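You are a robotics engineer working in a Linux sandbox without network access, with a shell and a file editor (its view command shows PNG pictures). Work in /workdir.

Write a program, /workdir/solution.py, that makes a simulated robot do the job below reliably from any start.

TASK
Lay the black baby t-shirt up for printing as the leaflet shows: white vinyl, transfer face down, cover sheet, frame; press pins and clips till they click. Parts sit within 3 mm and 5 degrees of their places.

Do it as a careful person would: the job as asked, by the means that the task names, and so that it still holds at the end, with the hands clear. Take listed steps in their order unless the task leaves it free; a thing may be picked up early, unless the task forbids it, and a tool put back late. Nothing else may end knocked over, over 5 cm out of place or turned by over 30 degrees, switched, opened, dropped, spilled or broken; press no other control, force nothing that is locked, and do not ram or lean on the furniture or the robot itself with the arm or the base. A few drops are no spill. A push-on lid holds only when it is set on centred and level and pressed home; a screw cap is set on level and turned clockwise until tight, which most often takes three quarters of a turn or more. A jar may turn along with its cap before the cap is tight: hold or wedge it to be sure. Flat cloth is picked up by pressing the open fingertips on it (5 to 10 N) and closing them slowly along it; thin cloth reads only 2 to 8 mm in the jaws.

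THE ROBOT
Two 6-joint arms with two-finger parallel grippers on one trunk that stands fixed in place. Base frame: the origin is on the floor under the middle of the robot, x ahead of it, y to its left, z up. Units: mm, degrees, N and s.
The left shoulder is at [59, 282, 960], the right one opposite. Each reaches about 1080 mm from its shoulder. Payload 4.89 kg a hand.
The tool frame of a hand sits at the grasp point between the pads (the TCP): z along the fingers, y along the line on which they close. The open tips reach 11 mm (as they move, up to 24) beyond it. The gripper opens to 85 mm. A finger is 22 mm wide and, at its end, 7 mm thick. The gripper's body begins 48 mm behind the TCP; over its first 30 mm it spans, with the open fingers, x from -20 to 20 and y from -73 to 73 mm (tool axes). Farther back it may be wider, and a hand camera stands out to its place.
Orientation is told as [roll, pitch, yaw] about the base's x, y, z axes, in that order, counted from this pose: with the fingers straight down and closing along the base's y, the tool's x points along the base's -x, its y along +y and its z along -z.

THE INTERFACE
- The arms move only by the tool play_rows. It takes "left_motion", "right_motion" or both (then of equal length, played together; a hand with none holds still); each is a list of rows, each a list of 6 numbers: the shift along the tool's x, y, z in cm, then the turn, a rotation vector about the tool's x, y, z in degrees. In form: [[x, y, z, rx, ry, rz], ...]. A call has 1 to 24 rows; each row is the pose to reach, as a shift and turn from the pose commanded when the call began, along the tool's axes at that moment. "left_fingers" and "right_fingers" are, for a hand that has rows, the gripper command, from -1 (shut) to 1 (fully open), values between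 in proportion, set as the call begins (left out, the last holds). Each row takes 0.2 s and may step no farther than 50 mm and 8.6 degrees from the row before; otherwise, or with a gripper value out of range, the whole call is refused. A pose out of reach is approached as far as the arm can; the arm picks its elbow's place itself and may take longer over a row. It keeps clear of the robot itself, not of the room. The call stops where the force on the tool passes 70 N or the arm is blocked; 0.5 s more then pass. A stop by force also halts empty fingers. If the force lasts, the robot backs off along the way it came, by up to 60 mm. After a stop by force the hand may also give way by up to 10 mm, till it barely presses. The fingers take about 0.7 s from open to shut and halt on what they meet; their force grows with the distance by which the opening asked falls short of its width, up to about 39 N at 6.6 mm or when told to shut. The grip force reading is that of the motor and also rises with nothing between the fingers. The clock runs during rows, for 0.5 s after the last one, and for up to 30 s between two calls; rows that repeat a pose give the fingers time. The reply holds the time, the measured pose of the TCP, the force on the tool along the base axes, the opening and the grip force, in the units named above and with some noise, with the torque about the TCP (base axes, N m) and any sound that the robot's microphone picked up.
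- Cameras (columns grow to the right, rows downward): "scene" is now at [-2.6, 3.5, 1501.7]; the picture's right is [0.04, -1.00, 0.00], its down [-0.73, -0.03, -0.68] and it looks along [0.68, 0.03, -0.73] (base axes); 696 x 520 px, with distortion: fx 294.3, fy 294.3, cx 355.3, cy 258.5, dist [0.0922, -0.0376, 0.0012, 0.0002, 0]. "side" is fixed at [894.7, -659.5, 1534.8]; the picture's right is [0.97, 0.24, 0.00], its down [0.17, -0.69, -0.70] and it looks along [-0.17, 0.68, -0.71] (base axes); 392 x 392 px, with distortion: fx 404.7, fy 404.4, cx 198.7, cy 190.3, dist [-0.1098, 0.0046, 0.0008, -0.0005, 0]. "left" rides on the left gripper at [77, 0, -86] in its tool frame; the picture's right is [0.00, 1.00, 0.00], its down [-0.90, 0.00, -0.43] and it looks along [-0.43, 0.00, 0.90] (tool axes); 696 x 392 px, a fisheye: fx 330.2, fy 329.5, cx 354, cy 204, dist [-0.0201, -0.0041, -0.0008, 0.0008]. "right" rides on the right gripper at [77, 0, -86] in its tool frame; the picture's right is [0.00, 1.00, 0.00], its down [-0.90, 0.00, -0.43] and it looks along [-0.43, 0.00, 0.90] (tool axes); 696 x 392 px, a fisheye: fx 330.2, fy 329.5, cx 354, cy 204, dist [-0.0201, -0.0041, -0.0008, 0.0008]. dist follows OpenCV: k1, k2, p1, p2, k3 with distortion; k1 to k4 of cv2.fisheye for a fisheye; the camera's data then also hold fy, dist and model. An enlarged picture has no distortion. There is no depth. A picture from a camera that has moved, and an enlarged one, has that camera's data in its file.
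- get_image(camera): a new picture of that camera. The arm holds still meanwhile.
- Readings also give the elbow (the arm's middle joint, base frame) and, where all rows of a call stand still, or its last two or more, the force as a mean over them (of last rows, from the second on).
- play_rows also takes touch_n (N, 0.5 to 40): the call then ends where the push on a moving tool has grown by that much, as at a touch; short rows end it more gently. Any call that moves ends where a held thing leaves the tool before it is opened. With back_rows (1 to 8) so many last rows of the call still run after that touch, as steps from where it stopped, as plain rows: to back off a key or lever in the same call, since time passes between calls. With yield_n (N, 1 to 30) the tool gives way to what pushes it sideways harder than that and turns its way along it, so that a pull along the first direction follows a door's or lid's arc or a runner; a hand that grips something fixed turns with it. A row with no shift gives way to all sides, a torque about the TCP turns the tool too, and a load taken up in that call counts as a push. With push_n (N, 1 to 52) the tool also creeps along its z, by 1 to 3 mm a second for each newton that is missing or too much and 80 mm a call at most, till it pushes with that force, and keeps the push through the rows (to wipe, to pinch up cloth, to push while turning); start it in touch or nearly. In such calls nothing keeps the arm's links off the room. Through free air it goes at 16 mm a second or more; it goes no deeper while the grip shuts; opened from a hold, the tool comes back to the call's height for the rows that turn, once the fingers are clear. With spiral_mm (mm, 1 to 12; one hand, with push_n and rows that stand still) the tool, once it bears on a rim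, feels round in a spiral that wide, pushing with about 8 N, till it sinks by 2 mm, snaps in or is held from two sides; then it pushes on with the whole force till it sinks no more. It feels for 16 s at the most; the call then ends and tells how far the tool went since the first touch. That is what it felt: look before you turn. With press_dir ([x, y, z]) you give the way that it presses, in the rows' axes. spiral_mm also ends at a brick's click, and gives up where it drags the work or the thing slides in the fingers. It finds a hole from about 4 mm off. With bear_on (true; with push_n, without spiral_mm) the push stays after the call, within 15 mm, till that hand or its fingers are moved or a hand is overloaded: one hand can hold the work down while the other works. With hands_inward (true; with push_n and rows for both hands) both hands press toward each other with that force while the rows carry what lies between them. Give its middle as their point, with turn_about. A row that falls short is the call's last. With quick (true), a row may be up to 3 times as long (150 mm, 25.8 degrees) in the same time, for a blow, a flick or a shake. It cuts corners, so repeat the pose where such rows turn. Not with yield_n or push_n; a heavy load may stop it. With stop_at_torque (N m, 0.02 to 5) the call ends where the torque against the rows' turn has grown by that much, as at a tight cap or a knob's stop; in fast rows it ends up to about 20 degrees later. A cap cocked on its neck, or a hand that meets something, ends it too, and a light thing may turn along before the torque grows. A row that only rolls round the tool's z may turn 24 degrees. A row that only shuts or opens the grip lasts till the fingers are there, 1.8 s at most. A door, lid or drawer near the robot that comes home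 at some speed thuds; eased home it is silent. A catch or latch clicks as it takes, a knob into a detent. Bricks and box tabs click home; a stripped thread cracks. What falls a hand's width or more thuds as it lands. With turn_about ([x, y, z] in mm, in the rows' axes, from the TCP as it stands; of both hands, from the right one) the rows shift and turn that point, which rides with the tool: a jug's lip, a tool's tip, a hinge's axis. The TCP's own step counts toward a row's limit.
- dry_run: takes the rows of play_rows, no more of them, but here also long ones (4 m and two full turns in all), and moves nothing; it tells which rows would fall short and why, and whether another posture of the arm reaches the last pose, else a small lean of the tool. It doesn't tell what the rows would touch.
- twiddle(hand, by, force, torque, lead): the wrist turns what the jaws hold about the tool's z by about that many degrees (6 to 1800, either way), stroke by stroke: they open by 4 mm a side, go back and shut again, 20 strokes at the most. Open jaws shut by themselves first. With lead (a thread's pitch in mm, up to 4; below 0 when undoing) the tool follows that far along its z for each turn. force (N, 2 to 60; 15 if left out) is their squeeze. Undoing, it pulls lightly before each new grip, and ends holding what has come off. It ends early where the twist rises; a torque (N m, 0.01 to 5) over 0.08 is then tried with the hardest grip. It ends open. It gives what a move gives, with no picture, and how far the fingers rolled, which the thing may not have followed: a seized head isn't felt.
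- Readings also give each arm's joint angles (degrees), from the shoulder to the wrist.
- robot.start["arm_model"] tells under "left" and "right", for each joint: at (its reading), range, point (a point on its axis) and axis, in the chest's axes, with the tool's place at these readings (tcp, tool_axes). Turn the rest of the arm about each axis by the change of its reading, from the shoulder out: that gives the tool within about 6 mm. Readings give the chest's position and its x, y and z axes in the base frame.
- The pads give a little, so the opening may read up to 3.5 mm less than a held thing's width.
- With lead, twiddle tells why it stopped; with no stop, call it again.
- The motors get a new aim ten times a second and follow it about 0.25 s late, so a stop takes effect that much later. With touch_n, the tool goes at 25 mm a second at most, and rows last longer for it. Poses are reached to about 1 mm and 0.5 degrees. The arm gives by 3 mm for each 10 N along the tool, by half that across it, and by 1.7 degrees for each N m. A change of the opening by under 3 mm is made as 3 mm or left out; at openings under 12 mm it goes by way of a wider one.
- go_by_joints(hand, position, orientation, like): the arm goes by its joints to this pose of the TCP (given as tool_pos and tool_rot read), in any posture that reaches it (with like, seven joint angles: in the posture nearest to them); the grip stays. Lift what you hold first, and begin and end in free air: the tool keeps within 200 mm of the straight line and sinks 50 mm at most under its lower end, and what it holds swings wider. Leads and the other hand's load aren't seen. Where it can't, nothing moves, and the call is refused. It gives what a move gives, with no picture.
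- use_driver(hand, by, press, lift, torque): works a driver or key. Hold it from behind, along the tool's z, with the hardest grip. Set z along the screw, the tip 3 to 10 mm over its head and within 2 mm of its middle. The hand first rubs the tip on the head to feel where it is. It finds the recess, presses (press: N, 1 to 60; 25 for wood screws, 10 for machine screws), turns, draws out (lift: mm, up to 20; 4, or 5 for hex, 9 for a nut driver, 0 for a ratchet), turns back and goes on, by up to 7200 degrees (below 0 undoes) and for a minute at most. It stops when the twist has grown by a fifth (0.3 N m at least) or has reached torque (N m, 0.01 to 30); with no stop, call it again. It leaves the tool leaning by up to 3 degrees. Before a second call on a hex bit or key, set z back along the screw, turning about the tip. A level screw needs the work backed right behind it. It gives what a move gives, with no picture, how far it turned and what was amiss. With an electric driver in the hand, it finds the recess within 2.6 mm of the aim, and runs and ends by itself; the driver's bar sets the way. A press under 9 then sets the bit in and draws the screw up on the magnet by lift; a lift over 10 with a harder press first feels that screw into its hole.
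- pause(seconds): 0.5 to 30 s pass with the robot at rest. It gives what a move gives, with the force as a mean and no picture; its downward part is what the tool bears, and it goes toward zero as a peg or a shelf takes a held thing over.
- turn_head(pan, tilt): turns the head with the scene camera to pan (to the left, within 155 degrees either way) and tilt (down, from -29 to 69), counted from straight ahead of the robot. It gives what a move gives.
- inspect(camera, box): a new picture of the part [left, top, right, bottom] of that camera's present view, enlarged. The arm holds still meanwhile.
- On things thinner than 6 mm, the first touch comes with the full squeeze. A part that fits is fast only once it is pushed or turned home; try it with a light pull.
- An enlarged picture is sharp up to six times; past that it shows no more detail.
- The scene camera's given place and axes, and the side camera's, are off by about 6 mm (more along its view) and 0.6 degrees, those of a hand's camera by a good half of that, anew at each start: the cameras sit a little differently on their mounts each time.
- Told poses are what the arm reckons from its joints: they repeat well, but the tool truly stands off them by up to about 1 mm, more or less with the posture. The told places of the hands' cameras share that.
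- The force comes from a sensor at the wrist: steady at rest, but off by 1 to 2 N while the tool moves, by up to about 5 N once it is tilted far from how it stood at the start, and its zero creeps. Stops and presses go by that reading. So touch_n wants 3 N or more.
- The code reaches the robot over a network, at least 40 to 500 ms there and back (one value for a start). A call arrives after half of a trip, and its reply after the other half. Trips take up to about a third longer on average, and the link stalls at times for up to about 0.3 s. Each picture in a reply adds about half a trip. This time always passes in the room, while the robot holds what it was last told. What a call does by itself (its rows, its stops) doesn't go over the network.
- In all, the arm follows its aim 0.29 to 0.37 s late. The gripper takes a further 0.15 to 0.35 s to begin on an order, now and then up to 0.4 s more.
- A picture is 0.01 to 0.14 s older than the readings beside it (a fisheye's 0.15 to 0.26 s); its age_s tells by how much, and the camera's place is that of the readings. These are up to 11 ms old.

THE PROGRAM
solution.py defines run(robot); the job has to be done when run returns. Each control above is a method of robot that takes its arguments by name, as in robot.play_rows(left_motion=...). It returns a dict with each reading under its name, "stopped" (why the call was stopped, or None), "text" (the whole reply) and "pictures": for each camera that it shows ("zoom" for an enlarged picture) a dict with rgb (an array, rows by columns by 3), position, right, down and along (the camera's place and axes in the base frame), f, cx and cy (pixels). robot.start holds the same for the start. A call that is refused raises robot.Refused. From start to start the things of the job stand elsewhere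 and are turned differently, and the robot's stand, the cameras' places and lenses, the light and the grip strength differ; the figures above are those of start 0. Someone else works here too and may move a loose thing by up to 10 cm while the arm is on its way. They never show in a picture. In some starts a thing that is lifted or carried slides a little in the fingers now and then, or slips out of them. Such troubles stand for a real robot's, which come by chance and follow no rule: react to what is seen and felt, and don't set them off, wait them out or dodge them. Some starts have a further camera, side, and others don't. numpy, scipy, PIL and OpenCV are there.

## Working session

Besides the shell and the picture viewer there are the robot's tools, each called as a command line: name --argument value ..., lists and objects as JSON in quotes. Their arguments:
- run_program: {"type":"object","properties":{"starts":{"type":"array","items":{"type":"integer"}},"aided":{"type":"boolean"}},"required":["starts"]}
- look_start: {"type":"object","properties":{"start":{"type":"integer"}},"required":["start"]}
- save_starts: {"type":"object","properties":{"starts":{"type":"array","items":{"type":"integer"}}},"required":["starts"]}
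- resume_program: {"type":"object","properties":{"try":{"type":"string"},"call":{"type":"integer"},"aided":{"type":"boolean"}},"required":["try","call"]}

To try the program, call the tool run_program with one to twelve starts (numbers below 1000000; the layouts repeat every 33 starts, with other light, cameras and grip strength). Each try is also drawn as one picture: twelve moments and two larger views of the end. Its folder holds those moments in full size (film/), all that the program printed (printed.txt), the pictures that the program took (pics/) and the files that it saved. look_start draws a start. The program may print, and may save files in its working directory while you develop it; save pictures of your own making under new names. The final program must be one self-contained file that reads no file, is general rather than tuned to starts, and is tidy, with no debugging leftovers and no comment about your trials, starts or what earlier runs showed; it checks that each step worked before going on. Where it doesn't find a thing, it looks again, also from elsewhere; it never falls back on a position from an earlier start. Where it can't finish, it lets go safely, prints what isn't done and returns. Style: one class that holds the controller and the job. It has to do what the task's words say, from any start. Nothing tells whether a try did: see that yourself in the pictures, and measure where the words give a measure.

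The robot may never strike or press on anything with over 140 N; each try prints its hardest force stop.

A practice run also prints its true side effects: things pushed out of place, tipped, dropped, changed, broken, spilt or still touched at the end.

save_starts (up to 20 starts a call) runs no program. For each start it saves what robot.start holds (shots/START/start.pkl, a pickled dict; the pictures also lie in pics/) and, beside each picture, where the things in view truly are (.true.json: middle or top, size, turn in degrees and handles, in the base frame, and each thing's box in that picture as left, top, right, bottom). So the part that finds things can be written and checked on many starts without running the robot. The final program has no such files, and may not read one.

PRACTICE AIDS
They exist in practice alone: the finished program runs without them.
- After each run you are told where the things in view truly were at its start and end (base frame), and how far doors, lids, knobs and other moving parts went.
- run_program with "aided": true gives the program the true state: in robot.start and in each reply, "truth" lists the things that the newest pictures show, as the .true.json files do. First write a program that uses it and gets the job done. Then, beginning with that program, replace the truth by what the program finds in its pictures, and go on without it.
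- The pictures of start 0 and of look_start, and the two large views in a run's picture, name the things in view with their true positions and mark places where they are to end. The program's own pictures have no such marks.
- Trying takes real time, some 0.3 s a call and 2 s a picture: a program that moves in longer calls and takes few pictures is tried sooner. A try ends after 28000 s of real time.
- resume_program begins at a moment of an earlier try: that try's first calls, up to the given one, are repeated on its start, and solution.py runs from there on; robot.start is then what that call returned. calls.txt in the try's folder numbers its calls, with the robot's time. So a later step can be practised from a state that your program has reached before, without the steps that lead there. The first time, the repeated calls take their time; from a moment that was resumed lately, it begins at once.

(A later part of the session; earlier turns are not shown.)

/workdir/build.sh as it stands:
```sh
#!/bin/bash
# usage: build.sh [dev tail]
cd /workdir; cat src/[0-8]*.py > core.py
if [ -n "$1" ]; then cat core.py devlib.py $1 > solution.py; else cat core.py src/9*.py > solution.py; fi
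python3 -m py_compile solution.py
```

```bash
cd /workdir && cat src/00_head.py src/10_math.py src/20_body.py
```

```text
"""Lay a baby t-shirt up on its printing platen, step by step as the leaflet shows.

Lengths are in mm and angles in degrees; a pose is a 4 x 4 matrix. The platen's own frame lies on
its top face midway between the two pin holes, with y toward the collar end. Each flat part's frame
lies on its underside, so that it coincides with the platen's in plan once the part is laid.
"""
import collections
import contextlib
import functools
import itertools
import re

import cv2
import numpy as np
from scipy.sparse import coo_matrix
from scipy.sparse.csgraph import dijkstra
from scipy.spatial import cKDTree
from scipy.spatial.transform import Rotation


class LayUp:
    """Controller and job."""

    # ---- The robot.
    HANDS = ("left", "right")
    SIDE = {"left": 1, "right": -1}
    DOWN = np.diag([-1.0, 1.0, -1.0, 1.0])
    LENS = np.array([[0, -0.9026, -0.4305, 77], [1, 0, 0, 0], [0, -0.4305, 0.9026, -86], [0, 0, 0, 1]])
    SHOULDER = (60.0, 420.0, 960.0)
    UPPER_ARM, FOREARM, WRIST_ASIDE, WRIST_AHEAD, WRIST_TO_TCP = 425.0, 392.0, 134.0, 100.0, 242.0
    STRETCH_LIMIT, ROLL_LIMIT = 811.0, 168.0

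    # ---- The workplace: boxes (x0, x1, y0, y1, z0, z1) about the middle of the work table's top.
    TABLE_HEIGHT = 720.0
    TABLE_FROM_PLATEN = (0.0, 108.0, 0.0, 90.0)
    TABLE_HALF = (300.0, 349.0)
    CUPBOARD = [(-305, 320, 347, 1100, 147, 186), (-295, 320, 358, 1100, -720, 150)]
    NEIGHBOURS = [(5, 135, 385, 500, 180, 214), (165, 260, 405, 535, 180, 410),
                  (-85, 320, -1100, -349, -30, 22), (-20, 230, -620, -408, 20, 140),
                  (305, 400, -1100, 1100, -720, 900)]
    LEAFLET = dict(foot=166.0, y=(-322.0, 102.0), lean=20.0, length=310.0)

    # ---- The platen and the parts.
    PLATEN_HEIGHT = 22.0
    PLATEN = (-102, 102, -70, 106)
    PIN_HOLES = ((-73.0, 0.0), (73.0, 0.0))
    POSTS = ((-92.0, -43.0), (92.0, -43.0), (-92.0, 43.0), (92.0, 43.0))
    POST_TOP, PIN_TOP = 36.0, 36.0
    PIN_LENGTH, PIN_STUB = 47.0, 11.0
    CLIP_RADIUS, CLIP_HEIGHT = 8.0, 18.0
    # plates: (x0, x1, y0, y1); holes: (x, y, r); tabs: (x, y, turn, width, gauge, top); seat: over the platen.
    FLAT = {
        "pad": dict(plates=((-62, 62, -57, 93), (26, 52, 93, 106)), thick=4.0, holes=(),
                    tabs=((39, 104.5, 0, 26, 3.0, 23.5),), seat=1.2),
        "shirt": dict(plates=((-62, 62, -56.5, 93.5), (-84, 84, -15.5, 15.5), (-18, 18, 93.5, 114)), thick=2.5,
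                      holes=((-73, 0, 4.5), (73, 0, 4.5)), tabs=((0, 112.5, 0, 36, 3.0, 30),), seat=7.5),
        "vinyl": dict(plates=((-83, 83, -48, 48), (-59, -31, -68, -48)), thick=0.8,
                      holes=((-73, 0, 4.6), (73, 0, 4.6)), tabs=((-45, -67.4, 0, 28, 1.2, 19),), seat=20.0),
        "transfer": dict(plates=((-83, 83, -48, 48), (-14, 14, -68, -48)), thick=0.8,
                         holes=((-73, 0, 4.6), (73, 0, 4.6)), tabs=((0, -67.4, 0, 28, 1.2, 19),), seat=21.0),
        "cover": dict(plates=((-83, 83, -48, 48), (31, 59, -68, -48)), thick=0.8,
                      holes=((-73, 0, 4.6), (73, 0, 4.6)), tabs=((45, -67.4, 0, 28, 1.2, 19),), seat=22.0),
        "frame": dict(plates=((-101, -80, -52, 52), (80, 101, -52, 52), (-80, 80, -52, -36), (-80, 80, 36, 52)),
                      thick=2.0, holes=tuple((x, y, 3.4) for x, y in POSTS),
                      tabs=((-99.5, 0, 90, 30, 3.0, 23), (99.5, 0, 90, 30, 3.0, 23)), seat=23.0),
    }
    PAD_SQUASH = 0.165  # by this share the soft pad shortens between the fingers
    CLOTH = (-56, 56, -50, 79, 0, 12)
    BOARD_SPOTS = ((-78, 0), (78, 0), (0, 100), (-59, -53.5), (59, -53.5), (-58, 89), (58, 89))
    PARTS = ("pad", "pin 1", "pin 2", "shirt", "vinyl", "transfer", "cover", "frame",
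             "clip 1", "clip 2", "clip 3", "clip 4")
    # Round parts, as (height, radius) from the lower end.
    ROUND = {"pin": ((0, 4), (11, 4), (11, 6.5), (16, 6.5), (16, 4), (43.5, 4), (47, 1.7)),
             "clip": ((0, 8), (16.3, 8), (18, 6.4))}
    PIN_PATCHES = ((-1, (-29, 29, -9, 9)), (0, (-25, 25, -6, 6)), (1, (-23, 23, -3.5, 3.5)))
    BLOCK, BLOCK_HOLES = (-40, 40, -18, 18, 0, 14), ((-22.0, 0, 4.7), (22.0, 0, 4.7))
    CLIP_SEAT = 27.0
    HOVER, LOW_LIFT, DRAG_STEP = 50.0, 28.0, 100.0
    MARGINS = (1.2, 0.2)  # the room that the fingers are given: as a rule, and where nothing else will do
    SEARCH = ((0, 0), (1.6, 0), (-1.6, 0), (0, 1.6), (0, -1.6))
    # A hold: the tool's pose in the thing's frame, the opening to come with and the width held.
    Hold = collections.namedtuple("Hold", "cost hand grip opening width")
    # A move: "lay" a part in its place, "shift" it on the table or "drag" it. Its out is the level shift
    # that clears the platen first or, for a drag, the one that this and further drags are to add up to.
    Move = collections.namedtuple("Move", "how hold goal out")
    # Tones are log(red / green), log(blue / green) and log brightness; COLOURS are less the table's.
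    WOOD = (0.25, -0.42, 4.8)
    COLOURS = {"table": (0.0, 0.0, 0.0), "table in half shade": (0.02, 0.0, -0.25), "table in shade": (0.02, 0.0, -0.5),
               "red": (0.72, -0.04, -0.45), "shirt": (-0.17, 0.33, -1.25), "platen": (-0.18, 0.35, -0.5),
               "vinyl": (-0.33, 0.42, 0.15), "transfer": (-0.16, 0.29, 0.42), "frame": (-0.68, 0.8, -0.6),
               "cover": (0.23, -0.2, -0.48), "cover in glare": (0.15, -0.03, -0.28)}

    class Setback(Exception):
        """A step went wrong and may be tried again."""

    class Astray(Setback):
        """A setback after which the parts have to be sought anew."""

    def __init__(self, robot):
        self.robot = robot
        self.state = dict(robot.start)
        self.lenses = {hand: {key: robot.start["pictures"][hand][key] for key in ("f", "cx", "cy")}
                       for hand in self.HANDS}
        self.lens_error = {hand: np.eye(4) for hand in (*self.HANDS, "scene")}
        self.wood = {}
        self.platen = {}
        self.table = None
        self.furniture = None
        self.things = {}
        self.laid = []
        self.held = None
        self.heard = ""
        self.failed = []
        self.upset = None
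        self.measured = None
        self.lost_track = True
        self.margin = self.MARGINS[0]

    # ------------------------------------------------------------------ poses

    @staticmethod
    def pose(shift=(0, 0, 0), turn=(0, 0, 0)):
        """The pose with this position and rotation vector."""
        result = np.eye(4)
        result[:3, :3] = cv2.Rodrigues(np.radians(np.asarray(turn, float)))[0]
        result[:3, 3] = shift
        return result

    @classmethod
    def level(cls, x, y, z, yaw=0.0):
        return cls.pose((x, y, z), (0, 0, yaw))

    @staticmethod
    def apply(pose, points):
        return np.asarray(points, float) @ pose[:3, :3].T + pose[:3, 3]

    @staticmethod
    def shifted(pose, shift):
        """The pose moved along the base axes."""
        result = pose.copy()
        result[:3, 3] += shift
        return result

    @classmethod
    def raised(cls, pose, height):
        return cls.shifted(pose, (0, 0, height))

    @staticmethod
    def twist(pose):
        """Position and rotation vector of a pose, as six numbers."""
        return np.r_[pose[:3, 3], Rotation.from_matrix(pose[:3, :3]).as_rotvec(degrees=True)]

    @staticmethod
    def yaw_of(pose):
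        return np.degrees(np.arctan2(pose[1, 0] - pose[0, 1], pose[0, 0] + pose[1, 1]))

    @staticmethod
    def tilt_of(pose):
        return np.degrees(np.arccos(np.clip(pose[2, 2], -1, 1)))

    @classmethod
    def tool_pose(cls, tips, yaw, lean=0.0, roll=0.0, opening=0.0):
        """The tool pose with the fingertips at a point; lean > 0 lifts the camera's side."""
        result = cls.level(*tips, yaw) @ cls.pose(turn=(roll, lean, 0)) @ cls.DOWN
        return result @ cls.pose((0, 0, -cls.tip_reach(opening)))

    @staticmethod
    def tip_reach(opening):
        """How far the fingertips stand beyond the TCP."""
        return np.sqrt(57.5 ** 2 - (opening / 2 - 5.7) ** 2) - 33.0

    @classmethod
    def blend(cls, start, end, long_way=False, step=12.0):
        """Poses from start (left out) to end; the yaw and the lean within it change evenly."""
        parts = []
        for pose in (start, end):
            upright = pose @ cls.DOWN
            yaw = cls.yaw_of(upright)
            parts.append((yaw, cls.twist(cls.level(0, 0, 0, -yaw) @ upright)[3:]))
        (yaw, lean), (end_yaw, end_lean) = parts
        turn = (end_yaw - yaw + 180) % 360 - 180
        if long_way:
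            turn -= 360 * np.sign(turn)
        shift = end[:3, 3] - start[:3, 3]
        angle = abs(turn) + np.linalg.norm(end_lean - lean)
        count = int(max(1, np.ceil(np.linalg.norm(shift) / step), np.ceil(angle * 3 / step)))
        share = np.arange(1, count + 1)[:, None] / count
        turns = (Rotation.from_rotvec((yaw + turn * share) * [0, 0, 1], degrees=True)
                 * Rotation.from_rotvec(lean + (end_lean - lean) * share, degrees=True))
        poses = np.tile(np.eye(4), (count, 1, 1))
        poses[:, :3, :3] = turns.as_matrix() @ cls.DOWN[:3, :3]
        poses[:, :3, 3] = start[:3, 3] + shift * share
        return poses

    # ------------------------------------------------------------------ the robot's body and the room

    def arm(self, hand, poses):
        """The arm's posture at tool poses: its spare stretch, its wrist's roll and bend, and its joints' places."""
        side = self.SIDE[hand]
        base = np.multiply(self.SHOULDER, (1, side, 1))
        along = poses[:, :3, 2]
        wrist = poses[:, :3, 3] - self.WRIST_TO_TCP * along
        to_wrist = wrist - base
        spread = np.maximum(np.hypot(to_wrist[:, 0], to_wrist[:, 1]), self.WRIST_ASIDE)
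        pan = np.arctan2(to_wrist[:, 1], to_wrist[:, 0]) + side * np.arcsin(self.WRIST_ASIDE / spread)
        out = np.stack([np.cos(pan), np.sin(pan), 0 * pan], 1)
        across = np.cross([0, 0, 1.0], out)
        ahead = np.cross(along, across)
        bend = np.linalg.norm(ahead, axis=1)
        ahead /= np.maximum(bend, 1e-9)[:, None]
        knuckle = wrist - self.WRIST_AHEAD * ahead
        far, high = np.sum((knuckle - base) * out, 1), knuckle[:, 2] - base[2]
        stretch = np.hypot(far, high)
        cosine = (self.UPPER_ARM ** 2 + stretch ** 2 - self.FOREARM ** 2) / (2 * self.UPPER_ARM * stretch)
        rise = np.arctan2(high, far) + np.arccos(np.clip(cosine, -1, 1))
        elbow = base + self.UPPER_ARM * (np.cos(rise)[:, None] * out + np.sin(rise)[:, None] * [0, 0, 1])
        roll = np.degrees(np.arctan2(-np.sum(poses[:, :3, 1] * ahead, 1), -np.sum(poses[:, :3, 0] * ahead, 1)))
        return self.STRETCH_LIMIT - stretch, roll, bend, (base, elbow, knuckle, wrist, -side * across)

    def links(self, hand, poses):
        """Balls (x, y, z, r) along the arm's links at tool poses."""
        base, elbow, knuckle, wrist, inward = self.arm(hand, poses)[3]
        along = poses[:, :3, 2]
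        links = [((base + elbow) / 2 + 138 * inward, elbow + 138 * inward, 3, 58),
                 (elbow + 138 * inward, elbow - 10 * inward, 3, 62),
                 (elbow + 7 * inward, knuckle - 127 * inward, 11, 62),
                 (knuckle - 147 * inward, knuckle - 90 * inward, 3, 62),
                 (knuckle - 90 * inward, knuckle, 3, 50),
                 (knuckle, wrist + 0.1 * (wrist - knuckle), 4, 48),
                 (wrist - 20 * along, wrist + 90 * along, 5, 45)]
        return np.stack([np.c_[a + (b - a) * share, np.full(len(a), radius)]
                         for a, b, count, radius in links for share in np.linspace(0, 1, count)], 1)

    def reach(self, hand, poses):
        """Spare stretch at each pose; below 0 where the arm can't take it."""
        spare, roll, bend, _ = self.arm(hand, np.asarray(poses))
        return np.where((np.abs(roll) > self.ROLL_LIMIT) | (bend < 0.4) | (spare > 560), -100.0, spare)

    @classmethod
    @functools.cache
    def gripper(cls, opening):
        """Balls (x, y, z, r) that fill the gripper, in the tool frame."""
        half, tip = opening / 2, cls.tip_reach(opening)
        crank = np.array([57 + 5 * opening / 85, -65 - 24 * opening / 85])
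        balls = []
        for s in (-1, 1):
            balls += [(x, s * (half + y), tip - 1, 1) for x in (-10, 0, 10) for y in (1, 6.5)]
            balls += [(x, s * (half + 3.8), tip - z, 3.8) for x in (-7.4, 0, 7.4) for z in range(4, 38, 5)]
            balls += [(x, s * (half + 8), tip - z, 4.5) for x in (-4, 4) for z in range(11, 40, 7)]
            balls += [(x, s * (half + y), tip - z, 8) for x in (-7, 7) for y, z in ((8, 44), (17, 48))]
            for share in np.linspace(0, 1, 5):
                y, z = np.array([half + 25.5, tip - 51]) * (1 - share) + crank * share
                balls += [(x, s * y, z, 8.5) for x in (-8, 8)]
                y, z = np.array([half + 7.5, tip - 54]) * (1 - share) + np.array([13, -72]) * share
                balls += [(x, s * y, z, 7.5) for x in (-12.5, 0, 12.5)]
            balls += [(0, s * 20, -72, 23), (0, s * 45, -78, 12)]
        balls += [(0, 0, z, 39) for z in (-98, -116, -134)]
        balls += [(81, 0, -94, 22), (58, 0, -108, 9)]
        balls += [(-40, y, z, 15) for y in (-6, 6) for z in (-80, -98)]
        return np.array(balls, float)

    @staticmethod
    def solids(pose, boxes, rounding=0.0):
        """Rows of (turn 9, middle 3, half size 3, rounding in plan) for boxes given in a pose's frame."""
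        boxes = np.asarray(boxes, float).reshape(-1, 3, 2)
        middles = boxes.mean(2) @ pose[:3, :3].T + pose[:3, 3]
        turns = np.tile(pose[:3, :3].ravel(), (len(boxes), 1))
        return np.c_[turns, middles, np.ptp(boxes, axis=2) / 2, np.full(len(boxes), rounding)]

    @classmethod
    def rod(cls, pose, x, y, radius, bottom, top):
        return cls.solids(pose, [(x - radius, x + radius, y - radius, y + radius, bottom, top)], radius)

    @staticmethod
    def gaps(balls, solids):
        """Distance from each ball (any leading shape) to the nearest solid."""
        flat = balls.reshape(-1, 4)
        nearest = np.full(len(flat), 200.0)
        low, high = flat[:, :3].min(0) - 100, flat[:, :3].max(0) + 100
        for row in solids:
            turn, middle, half, rounding = row[:9].reshape(3, 3), row[9:12], row[12:15], row[15]
            extent = np.abs(turn) @ half
            if np.any(middle + extent < low) or np.any(middle - extent > high):
                continue
            q = np.abs((flat[:, :3] - middle) @ turn) - half
            qx, qy = q[:, 0] + rounding, q[:, 1] + rounding
            plan = np.hypot(np.maximum(qx, 0), np.maximum(qy, 0)) + np.minimum(np.maximum(qx, qy), 0) - rounding
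            gap = np.hypot(np.maximum(plan, 0), np.maximum(q[:, 2], 0)) + np.minimum(np.maximum(plan, q[:, 2]), 0)
            nearest = np.minimum(nearest, gap - flat[:, 3])
        return nearest.reshape(balls.shape[:-1])

    @staticmethod
    def carried(poses, balls):
        """Balls given in the tool frame, at each of the poses."""
        points = np.einsum("nij,kj->nki", poses[:, :3, :3], balls[:, :3]) + poses[:, None, :3, 3]
        return np.dstack([points, np.tile(balls[:, 3], (len(poses), 1))])

    def set_table(self, table):
        """Places the furniture round the work table."""
        self.table = table
        leaf = self.LEAFLET
        foot = table @ self.pose((leaf["foot"], 0, 0), (0, leaf["lean"], 0))
        self.furniture = np.vstack([self.solids(table, self.CUPBOARD + self.NEIGHBOURS),
                                    self.solids(foot, [(0, 150, *leaf["y"], 0, leaf["length"])])])

    @staticmethod
    def kind(name):
        return name.split()[0]

    def shape(self, name, pose):
        """The solids of one thing. A pin's or clip's frame has z along it, from its lower end."""
        kind = self.kind(name)
        if kind == "pin":
            return np.vstack([self.rod(pose, 0, 0, 4, 0, self.PIN_LENGTH),
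                              self.rod(pose, 0, 0, 6.5, self.PIN_STUB, self.PIN_STUB + 5)])
        if kind == "clip":
            return self.rod(pose, 0, 0, self.CLIP_RADIUS, 0, self.CLIP_HEIGHT)
        if kind == "block":
            return self.solids(pose, [self.BLOCK])
        if kind == "platen":
            return np.vstack([self.solids(pose, [(*self.PLATEN, -self.PLATEN_HEIGHT, 0)])]
                             + [self.rod(pose, x, y, 4.5, 0, self.POST_TOP) for x, y in self.POSTS])
        part = self.FLAT[kind]
        rows = [self.solids(pose, [(*plate, 0, part["thick"]) for plate in part["plates"]]
                            + [self.CLOTH] * (kind == "shirt"))]
        for x, y, turn, width, gauge, top in part["tabs"]:
            rows.append(self.solids(pose @ self.level(x, y, 0, turn),
                                    [(-width / 2, width / 2, -gauge / 2, gauge / 2, 0, top)]))
        return np.vstack(rows)

    def clutter(self, *without):
        """The solids of everything on the table but the named things."""
        rows = [self.shape(name, pose) for name, pose in self.things.items() if name not in without]
        return np.vstack(rows + [np.zeros((0, 16))])

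    def filling(self, name, step=10.0):
        """Small balls over the faces of a thing, in its own frame."""
        balls = []
        for row in self.shape(name, np.eye(4)):
            half, rounding = row[12:15], row[15]
            inner = half - [rounding, rounding, min(rounding, half[2])]
            grid = np.meshgrid(*[np.linspace(-h, h, int(np.ceil(2 * h / step)) + 1) for h in inner])
            points = np.stack(grid, -1).reshape(-1, 3) @ row[:9].reshape(3, 3).T + row[9:12]
            balls.append(np.c_[points, np.full(len(points), rounding)])
        return np.vstack(balls)

    def room(self, hand, poses, opening, clutter=None, load=None):
        """Least gap at each pose between arm, gripper or load and the room; below 0 if out of reach."""
        poses = np.asarray(poses)
        result = np.where(self.reach(hand, poses) < 0, -100.0, 100.0)
        able = result > 0
        if self.furniture is None or not able.any():
            return result
        hand_balls = self.gripper(opening)
        balls = self.carried(poses[able], hand_balls if load is None else np.vstack([hand_balls, load]))
        links = self.links(hand, poses[able])
        top = self.table[2, 3]
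        bulky = np.flatnonzero(hand_balls[:, 3] > 5)
        least = [self.gaps(balls, self.furniture).min(1) - 2,
                 self.gaps(links, self.furniture).min(1) - 2,
                 (links[..., 2] - links[..., 3]).min(1) - top - 70,
                 (balls[:, bulky, 2] - balls[:, bulky, 3]).min(1) - top - 4]
        if clutter is not None:
            least.append(self.gaps(balls, clutter).min(1))
        result[able] = np.min(least, axis=0)
        return result
```

```bash
cd /workdir && cat src/30_move.py; cat d3.py devlib.py
```

```text
    # ------------------------------------------------------------------ moving

    def tool(self, hand):
        """The measured pose of a hand."""
        result = np.eye(4)
        result[:3, :3] = Rotation.from_euler("xyz", self.state[hand + "_tool_rot"], degrees=True).as_matrix()
        result[:3, 3] = self.state[hand + "_tool_pos"]
        return result @ self.DOWN

    def opening(self, hand):
        return max(self.state[hand + "_width"], 0.0)

    def force(self, hand):
        return np.array(self.state[hand + "_wrist_force"])

    def call(self, control, **arguments):
        """Calls one of the robot's controls; a refusal is a setback."""
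        try:
            return control(**arguments)
        except self.robot.Refused as refusal:
            raise self.Setback(f"a call was refused: {refusal}") from refusal

    def note(self, reply):
        """Keeps the readings and sounds of a reply."""
        self.state.update(reply)
        self.heard += " " + reply["text"]
        return reply

    def rows(self, hand, poses, opening=None, **options):
        """One call through these poses; returns why it stopped, if it did."""
        back = np.linalg.inv(self.tool(hand))
        rows = [(self.twist(back @ pose) * [0.1, 0.1, 0.1, 1, 1, 1]).tolist() for pose in poses]
        options[hand + "_motion"] = rows
        if opening is not None:
            options[hand + "_fingers"] = float(np.clip(opening / 42.5 - 1, -1, 1))
        stopped = self.note(self.call(self.robot.play_rows, **options))["stopped"]
        held = self.held
        if held and held["hand"] == hand and ("left the tool" in (stopped or "") or not self.gripping(held["hold"])):
            name, pose, self.held = held["name"], self.tool(hand) @ held["pose"], None
            self.say("dropped at", self.show(pose))
            under = self.level(*pose[:2, 3], self.table[2, 3], self.yaw_of(pose))
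            self.things[name] = under @ self.resting(self.kind(name))
            raise self.Setback(f"the {name} left the fingers")
        return stopped

    def set_fingers(self, hand, opening):
        self.rows(hand, [self.tool(hand)], opening)

    def follow(self, hand, path, opening=None):
        """Runs along a finely stepped path, easing in and out; returns why it stopped, if it did."""
        pieces = np.array_split(np.asarray(path), int(np.ceil(len(path) / 36)))
        for piece in pieces:
            count = len(piece)
            picks = sorted({0, count - 1, max(count - 2, 0), *range(0, count, 2)})
            stopped = self.rows(hand, [piece[i] for i in picks] + [piece[-1]] * 2, opening)
            opening = None
            if stopped:
                return stopped
        return None

    def line(self, hand, goal, opening=None, step=12.0):
        """Moves straight to a pose; returns why it stopped, if it did."""
        return self.follow(hand, self.blend(self.tool(hand), goal, step=step), opening)

    def settle(self, hand, goal, within=0.5):
        """Comes to a nearby pose and corrects what the joints' friction leaves over."""
        for _ in range(4):
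            error = self.twist(np.linalg.inv(self.tool(hand)) @ goal)
            aside = np.linalg.norm((goal[:3, 3] - self.tool(hand)[:3, 3]) * [1, 1, 0.5])
            if aside < within and np.linalg.norm(error[3:]) < 0.7 * within:
                return None
            stopped = self.line(hand, goal, step=6.0)
            if stopped:
                return stopped
            within *= 1.2
        return None

    def feel(self, hand, goal, force=4.0, step=1.5):
        """Creeps toward a pose till something is touched; returns why it stopped, if it did."""
        path = self.blend(self.tool(hand), goal, step=step)
        for piece in np.array_split(path, int(np.ceil(len(path) / 22))):
            stopped = self.rows(hand, list(piece) + [piece[-1]], touch_n=force)
            if stopped:
                return stopped
        return None

    def wiggle(self, hand, goal, force):
        """Creeps down to a pose in small circles, to get past an edge; returns why it stopped, if it did."""
        drop = self.tool(hand)[2, 3] - goal[2, 3]
        turns = np.arange(1, 24) * np.pi / 4
        heights = np.maximum(drop - 0.3 * np.arange(1, 24), 0)
        path = [self.shifted(goal, shift) for shift in np.c_[1.4 * np.cos(turns), 1.4 * np.sin(turns), heights]]
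        return self.rows(hand, path + [self.raised(goal, heights[-1])], touch_n=force)

    def load(self, name, pose):
        """Balls that fill a thing at a pose in the tool frame."""
        balls = self.filling(name, 25.0)
        return np.c_[self.apply(pose, balls[:, :3]), balls[:, 3]]

    def route(self, hand, start, goal, opening, load=None, without=()):
        """A free path between two poses that are clear of the table's things, or None."""
        bulk = (opening, self.clutter(*without), load)
        if self.room(hand, [goal], *bulk)[0] < 0:
            return None
        path = self.open_route(hand, start, goal, bulk)
        if path is None:
            first, last = self.gate(hand, start, bulk), self.gate(hand, goal, bulk)
            path = self.open_route(hand, first, last, bulk)
            if path is not None:
                path = np.concatenate([self.blend(start, first), path, self.blend(last, goal)])
        return path

    def gate(self, hand, pose, bulk):
        """The roomiest pose that a short, straight move from a pose reaches."""
        shifts = np.array([(0, 0, 0), (0, 0, 50)] + [(far * np.cos(angle), far * np.sin(angle), up) for far in (50, 110)
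                                                      for angle in np.radians(range(0, 360, 45)) for up in (0, 40)])
        ways = [self.shifted(pose, share * shift) for shift in shifts for share in np.linspace(0, 1, 7)]
        gaps = self.room(hand, ways, *bulk).reshape(len(shifts), -1)
        merits = np.minimum(gaps[:, -1], 35) - 0.03 * np.linalg.norm(shifts, axis=1)
        return self.shifted(pose, shifts[np.where(gaps.min(1) > min(gaps[0, 0] - 1, 6), merits, -np.inf).argmax()])

    def open_route(self, hand, start, goal, bulk):
        """The first of some plain paths that leaves the hand and its load enough room, or None."""
        def placed(position, turned):
            result = turned.copy()
            result[:3, 3] = position
            return result

        ends = self.room(hand, [start, goal], *bulk)
        here, there = start[:3, 3], goal[:3, 3]
        high = max(here[2], there[2])
        middle = (here + there) / 2
        centre = middle if self.table is None else self.apply(self.table, (-130, 40 * self.SIDE[hand], 0))
        hubs = [(*middle[:2], high), (*centre[:2], high), (*centre[:2], high + 70),
                (*((centre + middle) / 2)[:2], high + 30), (600, 200 * self.SIDE[hand], 1040)]
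        plans = [[], [placed(there, start)], [placed(here, goal)]]
        plans += [[placed((*here[:2], z), start), placed((*there[:2], z), goal)] for z in (high, high + 35)]
        plans += [[placed(hub, start), placed(hub, goal)] for hub in hubs]
        for hub in hubs[1:] if bulk[2] is None else ():
            plans.append([placed(hub, self.tool_pose(hub, self.yaw_of(pose @ self.DOWN))) for pose in (start, goal)])
        best = (min(6.0, ends.min() - 1.5), None)
        for stops, long_way in itertools.product(plans, (False, True)):
            poses = [start, *stops, goal]
            turns = [abs((self.yaw_of(b @ self.DOWN) - self.yaw_of(a @ self.DOWN) + 180) % 360 - 180)
                     for a, b in zip(poses, poses[1:])]
            path = np.concatenate([self.blend(a, b, long_way and i == np.argmax(turns))
                                   for i, (a, b) in enumerate(zip(poses, poses[1:]))])
            spare, roll, _, _ = self.arm(hand, path)
            if np.abs(np.diff(np.r_[self.arm(hand, start[None])[1], roll])).max() > 90 or spare.min() < -3:
                continue
            gap = self.room(hand, path, *bulk)
            astray = np.cumprod(gap <= -100).astype(bool) & (ends[0] <= -100)
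            least = gap[~astray].min(initial=100)
            if least > max(best[0], -20):
                best = (least + 1, path)
                if least > min(14.0, ends.min() - 1.5):
                    break
        return best[1]

    def travel(self, hand, goal, opening=None):
        """Takes a hand through free air to a pose, with the other out of its way."""
        if goal[0, 3] > 480:
            self.park(self.HANDS[1 - self.HANDS.index(hand)])
        load = self.load(self.held["name"], self.held["pose"]) if self.held and self.held["hand"] == hand else None
        for _ in range(3):
            path = self.route(hand, self.tool(hand), goal, max(self.opening(hand), opening or 0.0), load)
            if path is None and opening is not None and opening < self.opening(hand) - 3:
                self.set_fingers(hand, opening)
                continue
            if path is None:
                raise self.Setback(f"there is no free way for the {hand} hand")
            if self.follow(hand, path, opening):
                raise self.Setback(f"the {hand} hand was stopped on its way")
            if np.linalg.norm(self.tool(hand)[:3, 3] - goal[:3, 3]) < 4:
                return
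        raise self.Setback(f"the {hand} hand does not get to its place")

    def rise(self, hand, height):
        """Lifts a hand straight up."""
        goal = self.raised(self.tool(hand), height)
        if self.line(hand, goal):
            self.line(hand, goal)

    def park(self, hand):
        """Takes a hand aside, clear of the table and of the other arm."""
        rest = self.tool_pose((420, 400 * self.SIDE[hand], 1040), 0)
        if np.linalg.norm(self.tool(hand)[:3, 3] - rest[:3, 3]) > 20:
            self.travel(hand, rest)

def run(robot):
    J=Dev(robot)
    try:
        if CK: J.restore(CK)
        else: J.find_workplace()
        J.lay_up()
        for h in J.HANDS: J.park(h)
    except SystemExit: pass
    except Exception as e:
        J.say(traceback.format_exc()); print('ERR',repr(e))
    finally:
        J.dump(); print('laid',len(J.laid),'cpu',round(time.process_time()),'wall',round(time.time()-J.t0))

import pickle, time, traceback
np.set_printoptions(suppress=True, precision=2, linewidth=250)
CK=None; STOP=None
class Dev(LayUp):
    def __init__(self, robot):
        if 'left' not in robot.start.get('pictures',{}) or 'right' not in robot.start['pictures']:
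            robot.start['pictures']={h:dict(f=330.2,cx=354,cy=204) for h in self.HANDS}
        super().__init__(robot); self.cks={}; self.log=[]; self.truth=[]; self.ncall=0; self.t0=time.time()
        plain=robot.inspect
        def inspect(**k):
            r=plain(**k); self.truth=r.get('truth') or []; return r
        robot.inspect=inspect
    def say(self,*a): print(f"[{self.ncall} t={self.state['time']:.0f}]",*a,flush=True,file=open('log.txt','a'))
    def note(self, r):
        self.ncall+=1
        known=('time','left_','right_','chest','head pan','left joints','right joints','hardest press')
        extra=[l for l in r['text'].split('\n') if not l.startswith(known) and 'changed by as much as was asked' not in l]
        super().note(r)
        if extra: self.say('   >>',' | '.join(extra)[:300], self.state['left_width'], self.state['right_width'])
        return r
    def enlarged(self, camera, box):
        keep={}
        def grab(rgb): keep['rgb']=rgb; return LayUp.tones(rgb)
        self.tones=grab
        v=super().enlarged(camera, box); self.ncall+=1
        v['n']=self.ncall; v['jpg']=cv2.imencode('.png',keep['rgb'])[1]
        self.log.append({**{k:x for k,x in v.items() if k not in('tones','fingers')},'tag':[f.name for f in traceback.extract_stack()][-6:-1],'things':dict(self.things),'laid':list(self.laid),'held':{k:(tuple(x) if k=='hold' else x) for k,x in self.held.items()} if self.held else None,
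            'tool':None if camera=='scene' else self.tool(camera),'opening':None if camera=='scene' else self.opening(camera),'lens_error':dict(self.lens_error),'truth':self.truth})
        return v
    def dump(self):
        pickle.dump(dict(views=self.log,lens_error=self.lens_error,platen=self.platen,table=self.table,wood=self.wood,things=self.things,laid=self.laid,cks=self.cks),open('log.pkl','wb'))
    def centre(self,name,pose):
        k=self.kind(name)
        if k in self.ROUND: return self.middle(name,pose)
        o={'pad':24.5,'shirt':28.5,'frame':0}.get(k,-10)
        return self.apply(pose,(0,o,max(t[5] for t in self.FLAT[k]['tabs'])/2))
    def spy(self,name=None):
        pose=self.things[name] if name else self.tool(self.held['hand'])@self.held['pose']
        name=name or self.held['name']; c=self.centre(name,pose)
        ts=[t for t in self.truth if self.NM.get(t['name'])==self.kind(name)]
        if ts:
            t=min(ts,key=lambda t:np.linalg.norm(t['centre']-c))
            self.say('      true-model',name,(t['centre']-c).round(1),'tilt',t['tilt'],round(self.tilt_of(pose)),'yaw',t['yaw'],round(self.yaw_of(pose)))
    def show(self,T): return np.r_[T[:3,3],self.yaw_of(T),self.tilt_of(T)].round()
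    NM={'silicone pad':'pad','black baby t-shirt':'shirt','white vinyl sheet':'vinyl','sunrise transfer card':'transfer','brown cover sheet':'cover','hold-down frame':'frame','pin block':'block','register pin':'pin','push clip':'clip'}
    KEYS=('lenses','lens_error','wood','platen','things','laid')
    def checkpoint(self,tag):
        import copy
        tag=f'c{len(self.cks)}'
        if STOP and STOP(self): raise SystemExit
        self.cks[tag]=(self.state['time'],copy.deepcopy({k:getattr(self,k) for k in self.KEYS})); self.say('==',tag,len(self.laid))
    def restore(self,blob):
        import base64
        for k,v in pickle.loads(base64.b64decode(blob)).items(): setattr(self,k,v)
        self.set_platen(self.things['platen']); self.lost_track=len(self.things)<2
```

```bash
cd /workdir && ./build.sh d3.py; echo 'STOP=lambda J: J.ncall>1500' >> solution.py; tail -3 solution.py
```

```text
    finally:
        J.dump(); print('laid',len(J.laid),'cpu',round(time.process_time()),'wall',round(time.time()-J.t0))
STOP=lambda J: J.ncall>1500
```

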